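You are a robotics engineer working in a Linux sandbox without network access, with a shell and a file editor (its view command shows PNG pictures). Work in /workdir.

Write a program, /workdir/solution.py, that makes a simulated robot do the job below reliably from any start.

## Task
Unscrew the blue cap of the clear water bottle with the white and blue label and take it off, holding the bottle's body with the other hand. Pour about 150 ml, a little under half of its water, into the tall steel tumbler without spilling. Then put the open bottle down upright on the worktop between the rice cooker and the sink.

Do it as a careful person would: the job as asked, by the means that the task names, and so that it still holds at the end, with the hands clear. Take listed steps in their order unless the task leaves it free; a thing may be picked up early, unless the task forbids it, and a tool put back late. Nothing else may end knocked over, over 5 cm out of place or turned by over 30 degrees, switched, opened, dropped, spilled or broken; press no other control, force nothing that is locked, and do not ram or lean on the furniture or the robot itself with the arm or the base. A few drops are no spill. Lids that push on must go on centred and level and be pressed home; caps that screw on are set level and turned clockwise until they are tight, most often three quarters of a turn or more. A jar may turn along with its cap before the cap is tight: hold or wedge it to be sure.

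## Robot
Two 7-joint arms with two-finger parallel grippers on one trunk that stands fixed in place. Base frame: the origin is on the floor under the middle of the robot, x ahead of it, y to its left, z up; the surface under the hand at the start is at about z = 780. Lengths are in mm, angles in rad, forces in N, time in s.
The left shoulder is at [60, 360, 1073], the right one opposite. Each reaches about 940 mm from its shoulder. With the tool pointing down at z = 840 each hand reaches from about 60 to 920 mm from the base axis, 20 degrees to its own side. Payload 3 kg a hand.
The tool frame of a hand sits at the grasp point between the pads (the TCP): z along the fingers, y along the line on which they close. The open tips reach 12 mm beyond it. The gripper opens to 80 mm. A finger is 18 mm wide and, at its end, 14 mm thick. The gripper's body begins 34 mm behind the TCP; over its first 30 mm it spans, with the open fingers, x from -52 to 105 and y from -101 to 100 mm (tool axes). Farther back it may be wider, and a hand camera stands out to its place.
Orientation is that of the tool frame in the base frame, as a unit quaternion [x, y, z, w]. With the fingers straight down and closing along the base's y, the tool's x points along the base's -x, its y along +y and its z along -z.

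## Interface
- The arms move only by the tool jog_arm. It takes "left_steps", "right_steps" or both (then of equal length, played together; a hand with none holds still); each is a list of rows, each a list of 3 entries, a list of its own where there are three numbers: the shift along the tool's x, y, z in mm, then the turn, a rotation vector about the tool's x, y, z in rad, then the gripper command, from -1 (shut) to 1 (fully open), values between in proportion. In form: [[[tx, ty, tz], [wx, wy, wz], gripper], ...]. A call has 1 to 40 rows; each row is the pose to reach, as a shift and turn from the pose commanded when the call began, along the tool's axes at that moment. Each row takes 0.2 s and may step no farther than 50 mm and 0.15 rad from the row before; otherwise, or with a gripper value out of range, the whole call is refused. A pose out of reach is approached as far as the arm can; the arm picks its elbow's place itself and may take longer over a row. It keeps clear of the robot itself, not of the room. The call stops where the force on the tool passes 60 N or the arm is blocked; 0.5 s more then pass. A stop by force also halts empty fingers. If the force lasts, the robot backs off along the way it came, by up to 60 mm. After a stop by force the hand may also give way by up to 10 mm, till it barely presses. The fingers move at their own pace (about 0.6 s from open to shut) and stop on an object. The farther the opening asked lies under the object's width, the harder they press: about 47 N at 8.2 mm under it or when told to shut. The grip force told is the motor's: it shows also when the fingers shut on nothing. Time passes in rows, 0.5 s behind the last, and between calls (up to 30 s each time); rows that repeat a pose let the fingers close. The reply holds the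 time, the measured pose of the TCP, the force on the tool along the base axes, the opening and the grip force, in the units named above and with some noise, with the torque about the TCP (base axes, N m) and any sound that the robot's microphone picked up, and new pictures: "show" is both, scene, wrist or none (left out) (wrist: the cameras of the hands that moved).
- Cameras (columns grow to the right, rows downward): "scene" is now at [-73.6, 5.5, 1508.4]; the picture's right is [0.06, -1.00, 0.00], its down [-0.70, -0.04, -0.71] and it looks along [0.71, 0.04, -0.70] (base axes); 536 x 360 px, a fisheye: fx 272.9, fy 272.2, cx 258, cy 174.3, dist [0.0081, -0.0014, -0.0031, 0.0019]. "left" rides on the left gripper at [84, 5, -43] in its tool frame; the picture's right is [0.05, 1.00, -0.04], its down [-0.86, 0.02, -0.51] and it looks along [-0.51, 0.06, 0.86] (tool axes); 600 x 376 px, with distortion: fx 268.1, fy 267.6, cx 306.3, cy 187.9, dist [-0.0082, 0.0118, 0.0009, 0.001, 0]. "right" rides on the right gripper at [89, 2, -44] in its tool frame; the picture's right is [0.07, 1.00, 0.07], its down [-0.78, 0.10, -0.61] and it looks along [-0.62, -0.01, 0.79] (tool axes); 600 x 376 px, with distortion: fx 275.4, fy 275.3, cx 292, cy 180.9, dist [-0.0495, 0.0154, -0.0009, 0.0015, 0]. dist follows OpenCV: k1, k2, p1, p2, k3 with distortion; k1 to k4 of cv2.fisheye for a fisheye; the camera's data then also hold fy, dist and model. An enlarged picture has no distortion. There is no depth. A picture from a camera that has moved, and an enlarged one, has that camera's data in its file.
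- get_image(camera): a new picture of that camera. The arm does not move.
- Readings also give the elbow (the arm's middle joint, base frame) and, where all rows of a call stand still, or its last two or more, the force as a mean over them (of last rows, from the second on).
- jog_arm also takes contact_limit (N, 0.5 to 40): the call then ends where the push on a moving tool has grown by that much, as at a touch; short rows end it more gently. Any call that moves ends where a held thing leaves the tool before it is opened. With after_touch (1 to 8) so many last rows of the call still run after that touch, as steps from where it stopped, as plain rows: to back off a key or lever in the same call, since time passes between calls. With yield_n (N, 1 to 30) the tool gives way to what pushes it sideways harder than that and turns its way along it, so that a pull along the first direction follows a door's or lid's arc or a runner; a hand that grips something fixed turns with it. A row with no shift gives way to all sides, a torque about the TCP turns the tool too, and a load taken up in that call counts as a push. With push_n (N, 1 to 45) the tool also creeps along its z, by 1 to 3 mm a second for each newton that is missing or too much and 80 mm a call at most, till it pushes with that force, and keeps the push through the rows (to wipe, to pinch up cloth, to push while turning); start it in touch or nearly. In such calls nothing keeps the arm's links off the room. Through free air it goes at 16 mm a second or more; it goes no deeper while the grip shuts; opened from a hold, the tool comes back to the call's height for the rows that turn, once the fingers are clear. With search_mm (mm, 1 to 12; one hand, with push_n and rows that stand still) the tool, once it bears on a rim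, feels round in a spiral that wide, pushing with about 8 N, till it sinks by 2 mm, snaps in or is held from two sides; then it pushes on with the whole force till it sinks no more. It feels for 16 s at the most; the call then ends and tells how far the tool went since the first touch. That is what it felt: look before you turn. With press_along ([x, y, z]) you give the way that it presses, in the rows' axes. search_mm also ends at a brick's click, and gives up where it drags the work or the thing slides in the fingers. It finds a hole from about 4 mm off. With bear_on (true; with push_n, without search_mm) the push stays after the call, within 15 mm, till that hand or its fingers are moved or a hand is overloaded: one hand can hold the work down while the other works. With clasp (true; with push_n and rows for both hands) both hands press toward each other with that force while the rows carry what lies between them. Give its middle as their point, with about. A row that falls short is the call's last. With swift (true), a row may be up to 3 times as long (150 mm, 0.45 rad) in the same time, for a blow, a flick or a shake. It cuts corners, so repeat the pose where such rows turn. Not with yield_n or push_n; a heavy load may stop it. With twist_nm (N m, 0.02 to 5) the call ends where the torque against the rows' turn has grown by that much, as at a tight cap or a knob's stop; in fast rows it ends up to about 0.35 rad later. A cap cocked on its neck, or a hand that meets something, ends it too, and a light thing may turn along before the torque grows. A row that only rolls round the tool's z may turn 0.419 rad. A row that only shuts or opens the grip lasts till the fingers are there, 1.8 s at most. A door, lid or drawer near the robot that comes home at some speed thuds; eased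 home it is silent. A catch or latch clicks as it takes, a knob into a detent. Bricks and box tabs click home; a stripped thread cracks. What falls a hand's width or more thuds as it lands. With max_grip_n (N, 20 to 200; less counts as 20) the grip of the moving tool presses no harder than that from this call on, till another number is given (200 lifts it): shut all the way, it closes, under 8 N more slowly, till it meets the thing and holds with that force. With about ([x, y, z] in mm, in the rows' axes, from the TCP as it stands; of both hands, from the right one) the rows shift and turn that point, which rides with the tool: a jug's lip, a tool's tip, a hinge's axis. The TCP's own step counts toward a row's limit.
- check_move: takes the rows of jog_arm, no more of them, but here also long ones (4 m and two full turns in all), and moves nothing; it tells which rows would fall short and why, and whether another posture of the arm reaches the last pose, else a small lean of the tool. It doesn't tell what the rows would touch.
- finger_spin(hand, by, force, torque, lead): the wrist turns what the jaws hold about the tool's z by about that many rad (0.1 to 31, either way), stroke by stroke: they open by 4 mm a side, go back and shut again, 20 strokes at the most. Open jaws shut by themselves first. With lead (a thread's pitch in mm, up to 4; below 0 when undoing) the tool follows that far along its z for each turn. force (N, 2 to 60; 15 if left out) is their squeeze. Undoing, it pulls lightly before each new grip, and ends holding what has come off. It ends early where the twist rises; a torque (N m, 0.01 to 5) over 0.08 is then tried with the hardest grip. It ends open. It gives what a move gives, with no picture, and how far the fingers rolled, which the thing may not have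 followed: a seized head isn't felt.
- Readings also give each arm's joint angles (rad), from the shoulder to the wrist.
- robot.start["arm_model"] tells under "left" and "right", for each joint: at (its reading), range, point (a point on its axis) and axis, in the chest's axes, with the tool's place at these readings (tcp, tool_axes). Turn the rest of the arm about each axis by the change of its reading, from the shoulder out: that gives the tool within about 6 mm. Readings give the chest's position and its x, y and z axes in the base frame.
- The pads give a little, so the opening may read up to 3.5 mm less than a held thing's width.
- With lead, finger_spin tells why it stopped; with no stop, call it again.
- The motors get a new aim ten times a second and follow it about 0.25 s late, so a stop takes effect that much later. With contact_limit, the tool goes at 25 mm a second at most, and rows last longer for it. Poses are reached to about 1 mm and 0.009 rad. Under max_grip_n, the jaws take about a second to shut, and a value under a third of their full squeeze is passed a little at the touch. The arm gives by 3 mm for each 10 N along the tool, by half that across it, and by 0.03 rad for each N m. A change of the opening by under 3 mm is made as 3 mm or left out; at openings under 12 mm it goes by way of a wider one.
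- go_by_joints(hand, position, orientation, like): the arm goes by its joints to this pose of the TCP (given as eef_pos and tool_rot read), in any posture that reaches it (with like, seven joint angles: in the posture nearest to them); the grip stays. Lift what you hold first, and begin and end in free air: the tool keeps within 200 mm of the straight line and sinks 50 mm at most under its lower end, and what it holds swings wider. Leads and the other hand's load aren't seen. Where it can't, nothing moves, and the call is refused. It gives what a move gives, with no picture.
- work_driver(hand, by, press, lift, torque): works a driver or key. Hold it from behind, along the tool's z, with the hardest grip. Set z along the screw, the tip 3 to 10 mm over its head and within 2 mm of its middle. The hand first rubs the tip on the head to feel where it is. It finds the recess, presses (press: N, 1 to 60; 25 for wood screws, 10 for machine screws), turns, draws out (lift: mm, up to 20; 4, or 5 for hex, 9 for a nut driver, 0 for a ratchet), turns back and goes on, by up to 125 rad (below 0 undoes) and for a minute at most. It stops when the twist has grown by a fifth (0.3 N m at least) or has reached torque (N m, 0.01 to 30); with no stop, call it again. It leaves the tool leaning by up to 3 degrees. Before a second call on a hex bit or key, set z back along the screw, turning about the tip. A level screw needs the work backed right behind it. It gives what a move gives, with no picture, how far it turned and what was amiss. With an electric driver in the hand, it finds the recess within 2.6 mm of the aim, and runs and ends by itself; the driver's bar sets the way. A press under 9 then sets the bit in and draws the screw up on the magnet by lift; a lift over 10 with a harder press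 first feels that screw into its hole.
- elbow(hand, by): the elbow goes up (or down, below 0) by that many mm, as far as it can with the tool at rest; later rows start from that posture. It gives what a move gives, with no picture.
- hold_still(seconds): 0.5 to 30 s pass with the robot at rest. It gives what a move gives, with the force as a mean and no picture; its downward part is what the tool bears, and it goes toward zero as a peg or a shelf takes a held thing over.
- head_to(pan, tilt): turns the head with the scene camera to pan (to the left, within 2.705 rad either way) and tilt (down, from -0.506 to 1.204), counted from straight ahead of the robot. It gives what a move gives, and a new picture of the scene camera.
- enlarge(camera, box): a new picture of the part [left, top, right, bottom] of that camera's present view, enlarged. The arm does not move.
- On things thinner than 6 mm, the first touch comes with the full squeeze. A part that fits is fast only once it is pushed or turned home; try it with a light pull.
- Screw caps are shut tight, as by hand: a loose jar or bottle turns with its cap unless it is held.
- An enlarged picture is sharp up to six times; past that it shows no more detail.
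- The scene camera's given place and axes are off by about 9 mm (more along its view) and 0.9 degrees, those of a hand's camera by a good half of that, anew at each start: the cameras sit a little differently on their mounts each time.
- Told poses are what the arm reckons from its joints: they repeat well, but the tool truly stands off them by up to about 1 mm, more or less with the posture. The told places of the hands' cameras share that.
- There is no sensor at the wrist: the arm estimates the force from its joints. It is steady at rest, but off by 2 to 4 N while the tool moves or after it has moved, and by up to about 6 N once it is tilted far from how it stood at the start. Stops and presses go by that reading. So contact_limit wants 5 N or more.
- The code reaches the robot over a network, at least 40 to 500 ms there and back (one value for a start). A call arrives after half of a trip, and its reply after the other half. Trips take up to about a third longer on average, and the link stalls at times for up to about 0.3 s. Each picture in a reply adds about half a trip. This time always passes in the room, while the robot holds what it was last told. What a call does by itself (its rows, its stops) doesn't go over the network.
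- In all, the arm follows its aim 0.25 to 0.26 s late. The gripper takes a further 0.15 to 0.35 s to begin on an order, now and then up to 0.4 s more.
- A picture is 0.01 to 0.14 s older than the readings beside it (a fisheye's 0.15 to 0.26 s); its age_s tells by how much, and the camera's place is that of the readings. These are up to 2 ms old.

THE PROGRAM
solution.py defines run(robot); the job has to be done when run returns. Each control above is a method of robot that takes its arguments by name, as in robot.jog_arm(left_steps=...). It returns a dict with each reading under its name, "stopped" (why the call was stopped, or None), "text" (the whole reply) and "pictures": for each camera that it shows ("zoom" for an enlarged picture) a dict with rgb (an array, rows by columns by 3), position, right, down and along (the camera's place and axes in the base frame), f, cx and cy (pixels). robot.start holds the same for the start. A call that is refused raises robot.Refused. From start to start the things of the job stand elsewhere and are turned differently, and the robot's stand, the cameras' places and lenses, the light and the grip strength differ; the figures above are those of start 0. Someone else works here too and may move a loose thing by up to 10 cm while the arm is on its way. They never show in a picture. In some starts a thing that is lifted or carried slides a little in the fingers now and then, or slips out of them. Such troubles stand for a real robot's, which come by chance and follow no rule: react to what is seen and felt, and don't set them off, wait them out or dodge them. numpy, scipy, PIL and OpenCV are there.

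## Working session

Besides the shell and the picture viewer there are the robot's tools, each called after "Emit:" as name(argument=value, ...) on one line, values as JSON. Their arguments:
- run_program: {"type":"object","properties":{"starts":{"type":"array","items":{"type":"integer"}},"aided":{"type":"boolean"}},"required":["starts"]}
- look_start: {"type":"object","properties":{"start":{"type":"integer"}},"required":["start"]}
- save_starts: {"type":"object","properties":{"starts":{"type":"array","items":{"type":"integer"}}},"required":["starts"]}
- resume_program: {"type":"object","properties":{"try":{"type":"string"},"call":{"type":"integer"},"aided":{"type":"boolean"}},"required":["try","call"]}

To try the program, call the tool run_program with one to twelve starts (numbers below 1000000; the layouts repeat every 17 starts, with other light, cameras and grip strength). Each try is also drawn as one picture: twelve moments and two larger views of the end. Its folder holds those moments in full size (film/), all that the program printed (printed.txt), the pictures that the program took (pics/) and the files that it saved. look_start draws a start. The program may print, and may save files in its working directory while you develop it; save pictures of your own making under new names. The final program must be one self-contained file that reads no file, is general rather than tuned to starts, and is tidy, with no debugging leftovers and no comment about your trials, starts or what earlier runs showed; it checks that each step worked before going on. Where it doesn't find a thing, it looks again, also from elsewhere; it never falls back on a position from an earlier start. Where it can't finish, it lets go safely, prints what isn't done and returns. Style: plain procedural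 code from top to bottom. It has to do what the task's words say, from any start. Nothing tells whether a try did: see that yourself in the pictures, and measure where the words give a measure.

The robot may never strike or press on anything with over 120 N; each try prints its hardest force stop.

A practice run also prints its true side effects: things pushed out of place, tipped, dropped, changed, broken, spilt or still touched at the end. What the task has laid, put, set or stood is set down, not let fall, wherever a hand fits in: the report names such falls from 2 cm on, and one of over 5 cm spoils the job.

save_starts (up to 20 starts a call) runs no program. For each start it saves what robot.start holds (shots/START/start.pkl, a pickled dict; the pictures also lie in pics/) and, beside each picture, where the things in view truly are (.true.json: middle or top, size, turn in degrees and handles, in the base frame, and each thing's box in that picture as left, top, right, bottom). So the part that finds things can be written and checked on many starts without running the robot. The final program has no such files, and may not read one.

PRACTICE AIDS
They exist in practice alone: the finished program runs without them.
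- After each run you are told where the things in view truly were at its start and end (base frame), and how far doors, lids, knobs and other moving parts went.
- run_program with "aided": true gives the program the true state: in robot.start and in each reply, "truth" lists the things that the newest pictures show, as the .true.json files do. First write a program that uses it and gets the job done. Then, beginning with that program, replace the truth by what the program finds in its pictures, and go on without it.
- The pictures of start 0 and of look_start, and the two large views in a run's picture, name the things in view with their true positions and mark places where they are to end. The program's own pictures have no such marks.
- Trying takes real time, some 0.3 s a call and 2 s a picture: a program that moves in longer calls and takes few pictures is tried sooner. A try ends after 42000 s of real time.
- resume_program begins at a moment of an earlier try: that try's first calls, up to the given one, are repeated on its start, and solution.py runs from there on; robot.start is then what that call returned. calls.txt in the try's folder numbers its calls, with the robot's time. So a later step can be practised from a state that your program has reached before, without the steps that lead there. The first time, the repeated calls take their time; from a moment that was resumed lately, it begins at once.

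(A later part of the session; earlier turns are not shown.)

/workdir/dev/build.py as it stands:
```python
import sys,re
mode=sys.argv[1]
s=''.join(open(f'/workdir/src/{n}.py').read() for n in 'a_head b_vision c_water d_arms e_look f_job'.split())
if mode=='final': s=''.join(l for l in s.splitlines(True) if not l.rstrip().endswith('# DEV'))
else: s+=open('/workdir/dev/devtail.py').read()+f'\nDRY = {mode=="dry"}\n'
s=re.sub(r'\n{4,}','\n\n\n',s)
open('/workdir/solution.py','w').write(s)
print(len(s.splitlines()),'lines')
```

```bash
cd /workdir && python3 dev/build.py final && wc -l solution.py && grep -n "DEV" solution.py; python3 -m pyflakes solution.py; cat solution.py | sed -n 1,420p
```

```text
1205 lines
1205 solution.py
"""Unscrew the water bottle, pour about 150 ml into the steel tumbler and stand the bottle down.

One hand (the holder) grips the bottle's body from the side. The other (the helper) takes the cap
off, sets it down and then watches the tumbler. Lengths are in mm, volumes in ml.
"""
from contextlib import suppress
from types import SimpleNamespace

import cv2
import numpy as np
from scipy.ndimage import gaussian_filter1d, map_coordinates
from scipy.optimize import brentq, least_squares, minimize
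from scipy.spatial.transform import Rotation

# The bottle, with heights counted from its foot: (height, outer radius), and what sits on it.
BOTTLE = np.array([(0, 25), (5, 29.5), (12, 31), (138, 31), (148, 29.5), (157, 25.5), (167, 21.3),
                   (176, 17.2), (183, 13.5), (208, 13.5)])
MOUTH, NECK_R, BODY_R, WALL = 208.0, 13.5, 31.0, 1.0
CAP_TOP, CAP_H, CAP_R = 212.0, 16.0, 16.0
ORANGE_LINE, WATER_R = 120.0, 29.6
RIM, RIM_R = 190.0, 49.0

# Outlines as circles (radius, height above the thing's top).
OUTLINES = {"cap": [(15.6, 0), (16.2, -1), (16.2, -16), (16, -19), (16, -21)],
            "ring": [(15.5, -19.5), (15.5, -22.4)],
            "tumbler": [(47.4, 0)]}

# The stream, in ml/s: FLOW_GAIN * (the surface's height above the lip + FLOW_HEAD) ** FLOW_POWER.
FLOW_GAIN, FLOW_HEAD, FLOW_POWER = 0.00275, 4.2, 3.45

# The lip's way to the tumbler: (tilt in degrees, short of its middle, drawn back along the tool, above its rim).
LIP_PATH = np.array([(0, 190, 105, 228), (25, 125, 50, 190), (50, 62, 0, 112), (62, 34, 0, 64),
                     (70, 21, 0, 35), (75, 16, 0, 23), (88, 16, 0, 14)])

# Balls that cover a hand: (x, y, z in tool axes, radius).
HAND_BALLS = np.array([(0, -75, -68, 42), (0, 0, -68, 42), (0, 75, -68, 42), (88, 0, -48, 28),
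                       (0, 0, -140, 50), (0, 0, -230, 50)])
# And a forearm: (from the wrist along it, along the wrist's hinge, radius).
FOREARM_BALLS = np.array([(0, -25, 58), (0, 75, 55), (80, 70, 50), (170, 30, 60), (250, 0, 60), (330, 0, 62)])
ELBOW_R = 100.0
ELBOW_INWARD = (0.9, -0.4, 1.5, -1.9, 1.0, -0.4)
STRAIGHT_ELBOW = 0.45
DOWN_REACH = 765.0
FRONT_STRIP, FREE_DEPTH, BACK_ROW_HEIGHT = 60.0, 370.0, 130.0
SINK_HALF, COOKER_HALF = 260.0, 70.0
BOTTLE_GRIP_N, CAP_GRIP_N = 40, 25

POUR_ML, POUR_SLACK = 150.0, 15.0
WORKTOP_GUESS = 780.0
GRIP_HEIGHT, GRIP_AHEAD, LOW_LIFT = 80.0, 2.5, 30.0
ROW_S = 0.2
UP = np.array([0.0, 0.0, 1.0])
UPRIGHT = np.eye(3)
OUTWARD = {"left": 1, "right": -1}

# What the filter estimates: how each camera sits off its told place, and the tops of the two things.
SLOT = {"scene": slice(0, 6), "left": slice(6, 12), "right": slice(12, 18),
        "cap": slice(18, 21), "ring": slice(18, 21), "tumbler": slice(21, 24)}


class Failed(Exception):
    """A step could not be done."""


class NoWay(Failed):
    """No rehearsed route was good enough, so nothing moved."""


# ---------------------------------------------------------------- geometry

def level_dir(angle):
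    return np.array([np.cos(angle), np.sin(angle), 0.0])


def bearing(vector):
    return np.arctan2(vector[1], vector[0])


def turn(rotvec):
    return Rotation.from_rotvec(rotvec).as_matrix()


def rotvec(matrix):
    return Rotation.from_matrix(matrix).as_rotvec()


def skew(v):
    return np.array([[0, -v[2], v[1]], [v[2], 0, -v[0]], [-v[1], v[0], 0]])


def at_height(point, z):
    return np.array([point[0], point[1], z])


def apart(a, b):
    """Distance as seen from above."""
    return np.linalg.norm((a - b)[..., :2], axis=-1)


def grid(*axes):
    return np.stack(np.meshgrid(*axes, indexing="ij"), -1).reshape(-1, len(axes)).astype(float)


def circle(radius, height, count):
    return np.array([radius * level_dir(a) + height * UP for a in np.arange(count) * 2 * np.pi / count])


def sideways(heading):
    """Tool axes with the fingers level along the heading and the camera on top."""
    z = level_dir(heading)
    return np.stack([UP, np.cross(z, UP), z], 1)


def downward(heading):
    """Tool axes with the fingers down and the camera looking toward the heading."""
    x = -level_dir(heading)
    return np.stack([x, np.cross(-UP, x), -UP], 1)


def tipped(heading, angle):
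    """The turn that tips what is upright toward the heading."""
    return turn(np.cross(UP, level_dir(heading)) * angle)


# ---------------------------------------------------------------- pictures

def camera_axes(pic):
    return np.stack([pic["right"], pic["down"], pic["along"]], 1)


def with_pose(pic, position, axes):
    return dict(pic, position=position, right=axes[:, 0], down=axes[:, 1], along=axes[:, 2])


def project(pic, points):
    x, y, z = np.moveaxis((points - pic["position"]) @ camera_axes(pic), -1, 0)
    k = pic.get("dist")
    if pic.get("model") == "fisheye":
        r = np.hypot(x, y) + 1e-9
        angle = np.arctan2(r, z)
        gain = angle * np.polyval([k[3], k[2], k[1], k[0], 1], angle ** 2) / r
        a, b = x * gain, y * gain
    else:
        a, b = x / np.maximum(z, 1e-3), y / np.maximum(z, 1e-3)
        if k is not None:
            a, b = np.clip(a, -3, 3), np.clip(b, -3, 3)
            r2 = np.minimum(a * a + b * b, 2.5)
            gain = np.polyval([k[4], k[1], k[0], 1], r2)
            a, b = (a * gain + 2 * k[2] * a * b + k[3] * (r2 + 2 * a * a),
                    b * gain + 2 * k[3] * a * b + k[2] * (r2 + 2 * b * b))
    return np.stack([pic["cx"] + pic["f"] * a, pic["cy"] + pic.get("fy", pic["f"]) * b], -1)


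def sample(image, uv):
    """Values at pixel places, NaN outside the picture."""
    return map_coordinates(image, [uv[..., 1], uv[..., 0]], order=1, cval=np.nan)


def shades(pic):
    """Lightness and a few hues, with the picture's pale parts taken as white."""
    rgb = cv2.GaussianBlur(np.asarray(pic["rgb"], np.float32), (0, 0), 0.6)
    flat = rgb[::3, ::3].reshape(-1, 3)
    paleness = flat.min(1)
    white = np.median(flat[paleness >= np.percentile(paleness, 65)], axis=0)
    r, g, b = np.moveaxis(rgb / np.maximum(white, 1), -1, 0)
    return {"light": (r + g + b) / 3,
            "blue": (b - r) / (b + r + 0.12),
            "wood": (r - g) / (r + g + 0.12),
            "green": (g - np.maximum(b, 0.9 * r)) / (g + b + 0.12)}


def probe(pic, image, places, offsets):
    """Values round each place, at offsets (to the side, toward the camera, up)."""
    toward = (pic["position"] - places) * [1, 1, 0]
    toward /= np.linalg.norm(toward, axis=1, keepdims=True) + 1e-9
    frames = np.stack([np.cross(UP, toward), toward, np.broadcast_to(UP, toward.shape)], 1)
    return sample(image, project(pic, places[:, None] + np.array(offsets, float) @ frames))


def likeness(pic, thing, tops, whole=False):
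    """How well the picture shows the thing with its top at each place; whole: label and all."""
    shade = shades(pic)
    if thing == "cap":
        inner = probe(pic, shade["blue"], tops, [(0, 0, -8), (9, 0, -8), (-9, 0, -8), (0, -8, -3), (0, 8, -13)])
        outer = probe(pic, shade["blue"], tops, [(25, 0, -8), (-25, 0, -8), (0, -23, 9), (18, -18, 5), (-18, -18, 5)])
        score = (inner.min(1) + inner.mean(1)) / 2 - np.maximum(outer.max(1), 0)
        if whole:
            band = probe(pic, shade["blue"], tops, [(0, 31, -168), (18, 25, -168), (-18, 25, -168)])
            label = probe(pic, shade["blue"], tops, [(0, 31, -112), (18, 25, -112), (-18, 25, -112)])
            score = np.minimum(score, 2.5 * (band.mean(1) - label.mean(1)))
    elif thing == "ring":
        inner = probe(pic, shade["blue"], tops, circle(15, -20.5, 12))
        outer = probe(pic, shade["blue"], tops, np.vstack([circle(27, -20.5, 8), [(0, 0, -20.5)]]))
        score = 1.5 * (inner.mean(1) - np.maximum(outer.max(1), 0))
    else:
        inner = probe(pic, shade["light"], tops, [(0, 0, 0), (36, 0, 0), (-36, 0, 0), (0, 32, 0), (0, -32, 0),
                                                  (25, 23, 0), (-25, 23, 0), (25, -23, 0), (-25, -23, 0)])
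        outer = probe(pic, shade["light"], tops, [(60, 0, 0), (-60, 0, 0), (0, -62, 3), (44, -44, 2), (-44, -44, 2)])
        body = probe(pic, shade["light"], tops, [(0, 49, -16), (30, 39, -18), (-30, 39, -18), (0, 48, -60),
                                                 (25, 40, -90), (-25, 40, -90), (0, 37, -150)])
        outer, body = (np.where(np.isnan(ring), body[:, :1], ring) for ring in (outer, body))
        dark = np.sort(inner, 1)[:, -3:].mean(1)
        around = np.minimum(np.median(outer, 1), body.min(1))
        score = (around - dark) / (around + dark + 0.2) - 1.5 * np.maximum(np.sort(body, 1)[:, -2] - 0.85, 0)
    return np.nan_to_num(score, nan=-1)


def spot(pic, thing, near, reach, whole=False):
    """The likeliest places of the thing's top within reach of a point at its height, best first."""
    steps = np.arange(-reach, reach + 1, 2 if reach < 300 else 6)
    tops = near + grid(steps, steps, [0])
    tops = tops[np.isfinite(sample(np.zeros(pic["rgb"].shape[:2]), project(pic, tops)))]
    if not len(tops):
        return []
    score = likeness(pic, thing, tops, whole)
    found = []
    while len(found) < 3 and score.max() > (0.18 if thing == "cap" else 0.1):
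        found.append(tops[score.argmax()])
        score[apart(tops, found[-1]) < 70] = -1
    return found


def fit_outline(pic, thing, top, lean):
    """The top's place at which the thing's outline lies on the picture's edges, or None."""
    shade = shades(pic)
    image = -0.5 * np.log(shade["light"] + 0.15) if thing == "tumbler" else np.maximum(shade["blue"], 0)
    model = np.vstack([circle(r, z, 72) for r, z in OUTLINES[thing]]) @ lean.T
    for window in (9, 4, 1.5):
        px = pic["f"] / ((top - pic["position"]) @ pic["along"])
        uv = project(pic, top + model)
        hull = cv2.convexHull(uv.astype(np.float32), returnPoints=False)[:, 0]
        uv = uv[hull]
        normal = (np.roll(uv, -1, 0) - np.roll(uv, 1, 0))[:, ::-1] * [1, -1]
        normal /= np.linalg.norm(normal, axis=1, keepdims=True) + 1e-9
        normal *= np.sign(((uv - uv.mean(0)) * normal).sum(1, keepdims=True))
        steps = np.arange(-window * px - 2, window * px + 2, 0.25)
        across = sample(image, uv[:, None] + steps[:, None] * normal[:, None])
        fall = np.nan_to_num(-gaussian_filter1d(across, 5, axis=1, order=1, mode="nearest"))
        edge = uv + steps[fall.argmax(1), None] * normal
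        clear = fall.max(1) > 0.004

        def miss(place):
            return ((project(pic, place + model[hull]) - edge) * normal).sum(1)[clear] / px

        if clear.mean() < 0.7:
            return None
        top = least_squares(miss, top, loss="cauchy", f_scale=window / 8).x
    return top if (np.abs(miss(top)) < 0.5 + 0.6 / px).sum() > 0.72 * len(hull) else None


def front_edge(pic, foot):
    """The worktop's frame, from the top of the wooden doors under its slab.

    Its origin is on the front edge next to the bottle's foot, x toward the wall, y to the left.
    """
    wood = np.clip(shades(pic)["wood"] / 0.2, 0, 1)
    along = np.arange(-400, 401, 20)
    best = (0, 0, 0)
    for headings in (np.arange(-90, 91, 2.0), np.arange(-2, 2.1, 0.25)):
        for heading in np.radians(headings) + best[1]:
            depths = np.arange(-420, 11, 3)
            points = foot + grid(depths, along, [-45]) @ turn(UP * heading).T
            rows = np.nan_to_num(sample(wood, project(pic, points))).reshape(len(depths), -1).mean(1)
            step = -gaussian_filter1d(rows, 3, order=1, mode="nearest") * 7.5
            best = max(best, (step.max(), heading, depths[step.argmax()]))
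    if best[0] < 0.25:
        return None
    return foot + level_dir(best[1]) * best[2], turn(UP * best[1])


def sink_middle(pic, edge):
    """Where along the front edge the dark basin lies, with pale worktop on both sides, or None."""
    origin, axes = edge
    along, depths = np.arange(-1200, 1201, 10), np.arange(190, 441, 25)
    light = sample(shades(pic)["light"], project(pic, origin + grid(depths, along, [0]) @ axes.T))
    light = light.reshape(len(depths), -1)
    basin = np.convolve((light < 0.66).mean(0), np.ones(37) / 37, "same")
    pale = np.convolve((light > 0.66).mean(0), np.ones(5) / 5, "same")
    score = basin + np.minimum(np.roll(pale, 25), np.roll(pale, -25)) / 2
    best = np.argmax(score - np.abs(along) / 1500)
    return along[best] if score[best] > 1.05 else None


def cooker_middle(pic, edge, sink):
    """Where along the front edge the rice cooker's green label lies, or None."""
    origin, axes = edge
    places = grid(np.arange(0, 351, 10), -np.sign(sink) * np.arange(250, 1301, 10), [95])
    shade = shades(pic)
    points = origin + places @ axes.T
    label = probe(pic, shade["green"], points, grid([-14, 0, 14], [0], [-9, 9]))
    around = probe(pic, shade["green"], points, [(75, 0, 0), (-75, 0, 0), (0, 0, 70), (0, 0, -70)])
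    score = np.nan_to_num(label.mean(1) - np.nan_to_num(around).max(1), nan=-1)
    return places[score.argmax(), 1] if score.max() > 0.1 else None


# ---------------------------------------------------------------- the water

def round_circles(pic, image, centres, radius, out, span):
    """Values just outside level circles as seen from above, up to span degrees from their far side."""
    angles = np.radians(np.arange(-span, span + 1, 4))
    offsets = np.stack([(radius + out) * np.sin(angles), -(radius + out) * np.cos(angles), out * np.cos(angles)], 1)
    return probe(pic, image, np.atleast_2d(centres), offsets)


def best_centre(score, centres):
    best = minimize(lambda c: -score(c)[0], centres[0], method="Nelder-Mead",
                    options={"initial_simplex": centres[score(centres).argmax()] + np.eye(4, 3), "xatol": 0.05})
    return best.x, -best.fun


def water_line(pic, foot):
    """From the holder's camera: a point on the bottle's axis, its height in the bottle and the water's.

    The point is the middle of the label's orange line or, where water covers that, of the water's
    surface; then the heights are None. Gives None if no bottle stands near that foot.
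    """
    shade = shades(pic)

    def step(hue, centres, radius, one, other, span):
        return np.nan_to_num(round_circles(pic, shade[hue], centres, radius, one, span)
                             - round_circles(pic, shade[hue], centres, radius, other, span))

    def orange(centres):
        return np.minimum(*[step("blue", centres, BODY_R, out, 0, 104) for out in (-1.5, 1.5)]).mean(1)

    def surface(centres):
        return np.clip(step("wood", centres, WATER_R, 0.7, -0.7, 176), -0.03, 0.06).mean(1)

    shifts = np.arange(-14, 15, 1.75)
    line, line_score = best_centre(orange, foot + grid(shifts, shifts, ORANGE_LINE + np.arange(-25, 9, 1.25)))
    water, water_score = best_centre(surface, foot + grid(shifts, shifts, np.arange(100, 146, 1.5)))
    if line_score < 0.06:
        return (water, None, None) if water_score > 0.018 else None
    depths = np.arange(3, 85, 0.25)
    shine = np.median(step("light", line - depths[:, None] * UP, WATER_R, -0.5, 0.5, 88), axis=1)
    return line, ORANGE_LINE, ORANGE_LINE - depths[shine.argmax()]


def volume(tilt, head):
    """What the tilted bottle holds with the water's surface that high above its lip."""
    heights = np.arange(1.5, MOUTH)
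    radii = np.interp(heights, *BOTTLE.T) - WALL
    chord = (np.asarray(head)[..., None] + (MOUTH - heights) * np.cos(tilt)) / np.sin(tilt) - radii[-1]
    c = np.clip(chord / radii, -1, 1)
    return (radii ** 2 * (np.pi - np.arccos(c) + c * np.sqrt(1 - c * c))).sum(-1) / 1000


def content(level):
    """What the upright bottle holds at that level."""
    return volume(0.02, level - MOUTH)


def outflow(ml, tilts):
    """What runs out while the bottle passes through these tilts, one a row."""
    heads = np.arange(-8, 30, 2.0)
    left = ml
    for tilt in tilts:
        head = np.interp(left, volume(tilt, heads), heads)
        left -= ROW_S * FLOW_GAIN * max(head + FLOW_HEAD, 0) ** FLOW_POWER
    return ml - left


def pouring_tilts(ml, wanted):
    """Tilts, one a row, that let that much run out in a steady stream and then cut it off."""
    first = brentq(lambda tilt: volume(tilt, 0) - ml, 0.5, 1.7)
    rows = int(np.clip(12 + wanted / 9, 16, 29))

    def tilts(last):
        return np.r_[first + np.radians([-6, -4, -2, -0.5]), np.linspace(first + 0.015, last, rows - 4), [last] * 4,
                     np.linspace(last, first - np.radians(10), 8)[1:]]

    return tilts(brentq(lambda last: outflow(ml, tilts(last)) - wanted, first, 1.75, xtol=1e-3))


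# ---------------------------------------------------------------- rehearsing moves

def arm_of(start, hand):
    model = start["arm_model"][hand]
    chest, axes = np.array(start["chest position"]), np.array(start["chest axes"])
    pivots = np.array(model["axis"]) @ axes
    low, high = np.array(model["range"]).T
    low[3] = STRAIGHT_ELBOW
    return SimpleNamespace(at=np.array(model["at"]), low=low, high=high,
                           points=chest + np.array(model["point"]) @ axes,
                           pivots=pivots / np.linalg.norm(pivots, axis=1, keepdims=True),
                           tcp=chest + np.array(model["tcp"]) @ axes,
                           axes=turn(rotvec((np.array(model["tool_axes"]) @ axes).T)))


def forward(arm, postures):
    """For each posture: the TCP, the tool's axes, and each joint's place and axis."""
    spin, shift, points, pivots = np.tile(UPRIGHT, (len(postures), 1, 1)), 0, [], []
    for point, pivot, angles in zip(arm.points, arm.pivots, (postures - arm.at).T):
        points.append(spin @ point + shift)
        pivots.append(spin @ pivot)
        spin = spin @ turn(angles[:, None] * pivot)
        shift = points[-1] - spin @ point
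    return spin @ arm.tcp + shift, spin @ arm.axes, np.stack(points, 1), np.stack(pivots, 1)


def follow(arm, postures, places, axes, rounds):
    """The postures that the least joint motion leads to, and the room left in their tightest joint."""
    for _ in range(rounds):
        tcp, tool, points, pivots = forward(arm, postures)
        miss = np.hstack([(places - tcp) / 300, rotvec(axes @ tool.swapaxes(1, 2))])
        rates = np.concatenate([np.cross(pivots, tcp[:, None] - points) / 300, pivots], 2)
        change = (rates @ np.linalg.solve(rates.swapaxes(1, 2) @ rates + 2e-3 * np.eye(6), miss[..., None]))[..., 0]
        change *= 0.4 / np.maximum(np.abs(change).max(1, keepdims=True), 0.4)
        postures = np.clip(postures + change, arm.low, arm.high)
    room = np.minimum(postures - arm.low, arm.high - postures).min(1)
    return postures, room - 10 * np.linalg.norm(miss, axis=1)


def balls(arm, postures):
    """Centres and radii of balls that cover the hand and the forearm."""
    tcp, tool, points, pivots = forward(arm, postures)
    wrist, elbow = points[:, 5], points[:, 3]
    upward = pivots[:, 4] * np.sign(((elbow - wrist) * pivots[:, 4]).sum(1, keepdims=True))
    hand = tcp[:, None] + HAND_BALLS[:, :3] @ tool.swapaxes(1, 2)
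    forearm = wrist[:, None] + FOREARM_BALLS[:, :2] @ np.stack([upward, pivots[:, 5]], 1)
python3.13: No module named pyflakes
```

```bash
cd /workdir && sed -n 420,820p solution.py
```

```text
    forearm = wrist[:, None] + FOREARM_BALLS[:, :2] @ np.stack([upward, pivots[:, 5]], 1)
    return np.hstack([hand, forearm, elbow[:, None]]), np.r_[HAND_BALLS[:, 3], FOREARM_BALLS[:, 2], ELBOW_R]


def arm_gap(job, postures):
    """How far the two arms stay from each other in these postures, given by hand."""
    (left, radii), (right, _) = (balls(job.arms[hand], postures[hand]) for hand in OUTWARD)
    return (np.linalg.norm(left[:, :, None] - right[:, None], axis=-1) - radii - radii[:, None]).min((1, 2))


def clearance(job, hand, postures):
    """How far the arm stays from the worktop, the tumbler, what lines the wall and the other arm."""
    centres, radii = balls(job.arms[hand], postures)
    rim = top_of(job, "tumbler")
    height = centres[..., 2] - rim[2] + RIM
    depth = (centres - job.edge[0]) @ job.edge[1][:, 0]
    gaps = [np.hypot(np.minimum(depth + 15, 0), np.maximum(height, 0)),
            np.hypot(np.maximum(apart(centres, rim) - RIM_R, 0), np.maximum(height - RIM, 0)),
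            np.maximum(FREE_DEPTH - depth, height - BACK_ROW_HEIGHT) / 4 + radii * 0.75 + 18]
    current = {each: posture(job, each)[None] for each in OUTWARD}
    margin = np.minimum(arm_gap(job, current) - 15, 20)
    return np.minimum((np.min(gaps, axis=0) - radii).min(1), arm_gap(job, {**current, hand: postures}) - margin)


def rehearse(job, hand, routes, postures=None):
    """For each route (poses in a row): how easily the arm follows it (above 0 if it can), and its last posture."""
    arm = job.arms[hand]
    if postures is None:
        postures = np.tile(posture(job, hand), (len(routes), 1))
    ease = np.full(len(routes), 0.5)
    for stop in zip(*routes):
        places, axes = forward(arm, postures)[:2]
        shift = np.array([p for p, _ in stop]) - places
        swing = rotvec(np.array([a for _, a in stop]) @ axes.swapaxes(1, 2))
        count = 1 + int(max(np.linalg.norm(shift, axis=1).max() / 60, np.linalg.norm(swing, axis=1).max() / 0.25))
        for part in np.arange(1, count + 1) / count:
            postures, room = follow(arm, postures, places + part * shift, turn(part * swing) @ axes, 3)
            ease = np.min([ease, room, clearance(job, hand, postures) / 50], axis=0)
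    return ease, postures


def choose(job, hand, purpose, options, route_of, costs, allowed=True, least=0.0):
    """The option whose route the arm follows best, costs counted, if it does so with more than the least ease."""
    ease = np.where(allowed, rehearse(job, hand, [route_of(*option) for option in options])[0], -1)
    best = np.argmax(ease - costs - 10 * (ease <= max(least, 0)))
    if ease[best] <= least:
        raise NoWay(f"the {hand} arm has no way to {purpose}")
    return options[best]


# ---------------------------------------------------------------- moving

def act(job, control, **args):
    """Calls a control, keeps its readings and makes sure that the hands still hold what they held."""
    reply = getattr(job.robot, control)(**args)
    job.now.update(reply)
    for hand, width in job.held.items():
        if width and (job.now[f"{hand}_grip_width"] < width - 10 or job.now[f"{hand}_gripper_force"] < 3):
            job.held[hand] = None
            raise Failed(f"the {'bottle' if hand == job.holder else 'cap'} slipped out of the fingers")
    return reply


def pose(job, hand):
    return np.array(job.now[f"{hand}_eef_pos"]), Rotation.from_quat(job.now[f"{hand}_tool_rot"]).as_matrix()


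def posture(job, hand):
    return np.array(job.now[f"{hand}_joint angles"])


def shifted(tool_pose, by):
    return tool_pose[0] + by, tool_pose[1]


def glide(job, hand, route, step=40, swing=0.13, **limits):
    """Moves straight from pose to pose, a row at least for each. Gives why it stopped early, or None."""
    (place, axes), poses = pose(job, hand), []
    for next_place, next_axes in route:
        shift, spin = next_place - place, rotvec(next_axes @ axes.T)
        count = 1 + int(max(np.linalg.norm(shift) / step, np.linalg.norm(spin) / swing))
        poses += [(place + part * shift, turn(part * spin) @ axes) for part in np.arange(1, count + 1) / count]
        place, axes = next_place, next_axes
    for first in range(0, len(poses), 40):
        place, axes = pose(job, hand)
        rows = [[((p - place) @ axes).tolist(), rotvec(axes.T @ a).tolist(), job.grip[hand]]
                for p, a in poses[first:first + 40]]
        stopped = act(job, "jog_arm", **{f"{hand}_steps": rows}, **limits)["stopped"]
        if stopped:
            return stopped
    return None


def reach(job, hand, route, **pace):
    """Glides, and makes sure that the hand got there."""
    stopped = glide(job, hand, route, **pace)
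    place, axes = pose(job, hand)
    if stopped or np.linalg.norm(place - route[-1][0]) > 6 or np.linalg.norm(rotvec(axes.T @ route[-1][1])) > 0.05:
        raise Failed(f"the {hand} hand did not get where it should ({stopped or 'out of reach'})")


def roll(job, hand, angle):
    """Turns the hand about its own axis."""
    count = 1 + int(abs(angle) / 0.35)
    rows = [[[0, 0, 0], [0, 0, angle * k / count], job.grip[hand]] for k in range(1, count + 1)]
    act(job, "jog_arm", **{f"{hand}_steps": rows})


def set_grip(job, hand, command, **limits):
    job.grip[hand], job.held[hand] = command, None
    return act(job, "jog_arm", **{f"{hand}_steps": [[[0, 0, 0], [0, 0, 0], command]] * 2}, **limits)[f"{hand}_grip_width"]


def ease_open(job, hand):
    """Opens the fingers little by little, so that what they held settles between them."""
    commands = np.linspace(job.now[f"{hand}_grip_width"] / 40 - 1, 1, 6)[1:].clip(-1, 1)
    job.grip[hand], job.held[hand] = 1, None
    act(job, "jog_arm", **{f"{hand}_steps": [[[0, 0, 0], [0, 0, 0], command] for command in np.repeat(commands, 3)]})


def touch_down(job, hand, down):
    """Lowers the load till it is borne, at that pose or twice at the same height. Gives how much higher that is."""
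    expected = down[0][2]
    for limit in (6, 11, 11, 11):
        if not glide(job, hand, [shifted(down, -15 * UP)], step=2.5, contact_limit=limit):
            break
        height = pose(job, hand)[0][2]
        if height < down[0][2] or abs(height - expected) < 3:
            return height - down[0][2]
        expected = height
    raise Failed("the worktop was not felt where it was seen")


# ---------------------------------------------------------------- keeping track of the things

def top_of(job, thing):
    return job.beliefs[0][1][SLOT[thing]].copy()


def worktop_height(job):
    return top_of(job, "tumbler")[2] - RIM


def foot_of_bottle(job):
    return at_height(top_of(job, "cap"), worktop_height(job))


def corrected(job, camera, pic):
    shift, twist = job.beliefs[0][1][SLOT[camera]].reshape(2, 3)
    return with_pose(pic, pic["position"] + camera_axes(pic) @ shift, camera_axes(pic) @ turn(twist))


def picture(job, camera):
    return corrected(job, camera, act(job, "get_image", camera=camera)["pictures"][camera])


def close_up(job, camera, pic, point, radius):
    middle, half = project(pic, point), 1.15 * pic["f"] * radius / ((point - pic["position"]) @ pic["along"])
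    size = np.array(pic["rgb"].shape[1::-1])
    box = np.r_[np.clip(middle - half, 0, size - 16), np.clip(middle + half, 16, size)]
    return corrected(job, camera, act(job, "enlarge", camera=camera, box=box.astype(int).tolist())["pictures"]["zoom"])


def weigh_in(job, camera, pic, thing, top):
    """A Kalman step for each belief, twice: as if the thing had stayed, and as if it had been moved."""
    ray = top - pic["position"]
    seen = np.zeros((3, 24))
    seen[:, SLOT[camera]] = np.hstack([-camera_axes(pic), skew(ray) @ camera_axes(pic)])
    told = top + seen @ job.beliefs[0][1]
    seen[:, SLOT[thing]] = np.eye(3)
    noise = (0.7 + np.linalg.norm(ray) / 800) ** 2 * np.eye(3) + 0.012 ** 2 * np.outer(ray, ray)
    beliefs = []
    for odds, mean, spread in job.beliefs:
        for doubt, moved in ((0, 0), (3, 60)):
            wider = spread.copy()
            wider[SLOT[thing], SLOT[thing]] += np.diag([moved ** 2, moved ** 2, 0])
            miss, scatter = told - seen @ mean, seen @ wider @ seen.T + noise
            gain = wider @ seen.T @ np.linalg.inv(scatter)
            surprise = (miss @ np.linalg.solve(scatter, miss) + np.linalg.slogdet(scatter)[1]) / 2
            beliefs.append((odds - doubt - surprise, mean + gain @ miss, wider - gain @ scatter @ gain.T))
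    job.beliefs = sorted(beliefs, key=lambda belief: -belief[0])[:12]


def expect_bottle(job, top, error):
    """Tells the filter where the hand has brought the bottle's top."""
    for _, mean, spread in job.beliefs:
        mean[SLOT["cap"]] = top
        spread[SLOT["cap"]] = spread[:, SLOT["cap"]] = 0
        spread[SLOT["cap"], SLOT["cap"]] = np.diag([error ** 2, error ** 2, 4])


def look(job, camera, thing, lean=UPRIGHT):
    """Looks for the thing round where it is expected. Gives its top as now believed, or None if not seen."""
    pic = picture(job, camera)
    unknown = job.beliefs[0][2][SLOT[thing], SLOT[thing]][0, 0] > 300 ** 2
    for guess in spot(pic, thing, top_of(job, thing), 950 if unknown else 150, whole=unknown):
        zoom = close_up(job, camera, pic, guess - 8 * UP, 80 if thing == "tumbler" else 48)
        top = fit_outline(zoom, thing, guess, lean)
        if top is not None and np.linalg.norm(top - guess) < 18 + 0.08 * np.linalg.norm(guess - pic["position"]):
            weigh_in(job, camera, pic, thing, top)
            return top_of(job, thing)
    return None


def vantage_points(job):
    """Names one camera after another, turning free wrists and the head in between."""
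    yield from ("scene", "left", "right")
    for hand in OUTWARD:
        if not job.held[hand] and pose(job, hand)[1][2, 2] < -0.7:
            for angle in (-0.7, -0.7, -0.7, 2.9, -0.8):
                roll(job, hand, OUTWARD[hand] * angle)
                yield hand
    for pan in (0.7, -0.7, 0):
        act(job, "head_to", pan=pan, tilt=0.65)
        yield "scene"


def search(job, name, finder):
    for camera in vantage_points(job):
        found = finder(camera)
        if found is not None:
            return found
    raise Failed(f"the {name} was not found")


def see(job, thing, cameras=()):
    """The thing's top, after a look with each of these cameras or, if none shows it, a search."""
    if all([look(job, camera, thing) is None for camera in cameras]):
        search(job, "open bottle" if thing == "ring" else thing, lambda camera: look(job, camera, thing))
    return top_of(job, thing)


def watch(job, target):
    """Brings the helper high up on its own side, with its camera on the target."""
    hand, shoulder = job.helper, job.arms[job.helper].points[0]

    def route(aside, short):
        way = level_dir(bearing(target - shoulder) + OUTWARD[hand] * aside)
        place = at_height(shoulder + way * (min(apart(target, shoulder), 780) - short), job.edge[0][2] + 400)
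        heading = bearing(target - place)
        lean = np.clip(np.arctan2(apart(target, place) + 80, place[2] + 40 - target[2]) - 0.7, 0, 0.6)
        return [(place, tipped(heading, -lean) @ downward(heading))]

    options = grid([0.4, 0.55, 0.7], [110, 180, 250])
    crowding = [max(280 - apart(route(*option)[0][0], top_of(job, "cap")), 0) / 200 for option in options]
    glide(job, hand, route(*choose(job, hand, "watch", options, route, options @ [0.5, 0.0005] + crowding, least=-np.inf)))


# ---------------------------------------------------------------- the steps

def begin(robot):
    spread = np.diag(np.r_[5, 5, 10, [0.012] * 3, ([3.5, 3.5, 6] + [0.006] * 3) * 2, [1000, 1000, 0.5] * 2] ** 2)
    spread[np.ix_([20, 23], [20, 23])] += 12 ** 2
    mean = np.r_[np.zeros(18), 600, 0, WORKTOP_GUESS + CAP_TOP, 600, 0, WORKTOP_GUESS + RIM]
    return SimpleNamespace(robot=robot, now=dict(robot.start), beliefs=[(0, mean, spread)],
                           arms={hand: arm_of(robot.start, hand) for hand in OUTWARD},
                           grip=dict.fromkeys(OUTWARD, 1), held=dict.fromkeys(OUTWARD),
                           holder="left", helper="right", between=None, mark="cap", cap_loose=False, taken=[],
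                           full=None, level=None, extra_tilt=0.0, standing=False)


def survey(job):
    """Finds the bottle, the tumbler, the worktop's edge, the sink and the rice cooker, and shares out the work."""
    see(job, "cap")
    rim = see(job, "tumbler")
    for hand in OUTWARD:
        look(job, hand, "cap")
        look(job, hand, "tumbler")
    job.edge = search(job, "worktop's edge", lambda camera: front_edge(picture(job, camera), foot_of_bottle(job)))
    sink = search(job, "sink", lambda camera: sink_middle(picture(job, camera), job.edge))
    cooker = search(job, "rice cooker", lambda camera: cooker_middle(picture(job, camera), job.edge, sink))
    job.between = (sink - np.sign(sink) * SINK_HALF, cooker + np.sign(sink) * COOKER_HALF)
    job.holder, job.helper = sorted(OUTWARD, key=lambda hand: apart(rim, job.arms[hand].points[0]))


def on_worktop(job, depth, part):
    """The point that far behind the front edge, that part of the way from the sink to the rice cooker."""
    sink, cooker = job.between
    return at_height(job.edge[0] + job.edge[1] @ [depth, sink + part * (cooker - sink), 0], worktop_height(job))


def front_places(*more):
    """Options (depth, part, more) for places near the front edge, where the sink leaves just a strip."""
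    options = grid(FRONT_STRIP + np.array([0, 45, 90]), np.arange(-0.21, 0.75, 0.06), *more)
    return options[(options[:, 0] == FRONT_STRIP) | (options[:, 1] > 0)]


def size_up(job):
    """Views the bottle from three sides with the holder, which also shows how its camera sits."""
    hand, cap = job.holder, top_of(job, "cap")
    heading, home = bearing(cap - job.arms[hand].points[0]), pose(job, hand)

    def views(short):
        above = cap + 110 * UP - short * level_dir(heading)
        return [(above, downward(heading + OUTWARD[hand] * outward)) for outward in (-1, 0, 0.9)]

    watch(job, cap)
    options = grid(np.arange(20, 221, 20))
    for view in views(*choose(job, hand, "view the bottle", options, views, options[:, 0] / 150, least=-np.inf)):
        glide(job, hand, [view])
        look(job, hand, "cap")
        look(job, hand, "tumbler")
    glide(job, hand, [home])


def approach(foot, heading):
    """The holder's poses on its way to the bottle: high up, for a last look, before the body and round it."""
    axes = sideways(heading)
    return [(foot + height * UP - back * axes[:, 2], axes)
            for back, height in ((150, 350), (85, 200), (75, GRIP_HEIGHT), (GRIP_AHEAD, GRIP_HEIGHT))]


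def swing_in(job):
    """Brings the holder's tool level above the worktop, with the elbow inward, which leaves the joints room."""
    hand, arm, foot = job.holder, job.arms[job.holder], foot_of_bottle(job)
    ahead = bearing(foot - arm.points[0])
    options = grid(np.arange(0.3, 1.3, 0.15), [0.2, 0.5, 0.8])
    routes = [approach(foot, ahead + OUTWARD[hand] * outward)[::-1] for outward, _ in options]
    seeds = np.array([[inward - OUTWARD[hand] * ahead, *ELBOW_INWARD] for _, inward in options])
    grasps = follow(arm, seeds, np.array([r[0][0] for r in routes]), np.array([r[0][1] for r in routes]), 25)[0]
    ease, postures = rehearse(job, hand, routes, grasps)
    best = np.argmax(ease - np.abs(options - [0.75, 0.5]) @ [0.15, 0.1])
    if ease[best] <= 0:
        raise Failed("the bottle is out of reach")
    place, axes = routes[best][-1]
    act(job, "go_by_joints", hand=hand, position=place.tolist(),
        orientation=Rotation.from_matrix(axes).as_quat().tolist(), like=postures[best].tolist())


def take_bottle(job):
    """Grips the bottle's body from the side, starting over whenever it is not where it was last seen."""
    hand = job.holder
    watch(job, top_of(job, "cap"))
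    if pose(job, hand)[1][2, 0] < 0.7:
        swing_in(job)
    for _ in range(5):
        see(job, job.mark, OUTWARD)
        look(job, job.helper, "tumbler")
        look(job, hand, "tumbler")
        foot, heading = foot_of_bottle(job), bearing(pose(job, hand)[1][:, 2])
        turns = grid(np.arange(-0.6, 0.61, 0.15))
        heading += choose(job, hand, "grip the bottle", turns, lambda by: approach(foot, heading + by),
                          0.15 * np.abs(turns[:, 0]))[0]
        high, near, before, round_it = approach(foot, heading)
        reach(job, hand, [high, near])
        if look(job, hand, job.mark) is not None and apart(foot_of_bottle(job), foot) < 20:
            foot = foot_of_bottle(job)
            high, near, before, round_it = approach(foot, heading)
            reach(job, hand, [before])
            look(job, job.helper, job.mark)
            if apart(foot_of_bottle(job), foot) < 5:
                reach(job, hand, [round_it], step=15)
                if close_on_bottle(job, foot):
                    return
                reach(job, hand, [before], step=25)
        reach(job, hand, [high])
    raise Failed("the bottle could not be gripped")


def close_on_bottle(job, foot):
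    """Shuts the holder if the bottle is between its fingers, and notes the water's level. Tells if it holds."""
    hand = job.holder
    before = water_line(picture(job, hand), foot)
    if before is None or apart(before[0], foot) > 12:
        return False
    width = set_grip(job, hand, -1, max_grip_n=BOTTLE_GRIP_N)
    seen = water_line(picture(job, hand), foot)
    if seen is None or abs(width - 2 * BODY_R) > 7:
        ease_open(job, hand)
        return False
    point, _, level = seen
    place, axes = pose(job, hand)
    job.held[hand], job.standing = width, False
    job.level = level or point[2] - foot[2]
    job.full = job.full or content(job.level)
    job.foot, job.seat = (foot - place) @ axes * [1, 0, 1], UPRIGHT
    job.squint = (at_height(point, place[2]) - place) @ axes - job.foot * [0, 0, 1]
    return True


def gauge(job):
    """Lets the water settle, then measures its level and the bottle's seat in the fingers. Tells if it could."""
    for _ in range(3):
        act(job, "hold_still", seconds=1)
        place, axes = pose(job, job.holder)
        seen = water_line(picture(job, job.holder), place + axes @ (job.foot + job.squint))
        if seen is not None and (seen[1] or job.level > ORANGE_LINE):
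            point, height, level = seen
            job.level = level or job.level
            point = (point - place) @ axes - job.squint
            job.seat = turn([0, 0, point[1] / max(point[0], 35)])
            job.foot = point - (height or job.level) * job.seat[:, 0]
            return True
    return False


def well_held(job):
    return abs(job.foot[0] + GRIP_HEIGHT) < 20 and abs(job.foot[2] - GRIP_AHEAD) < 6


def poured(job):
```

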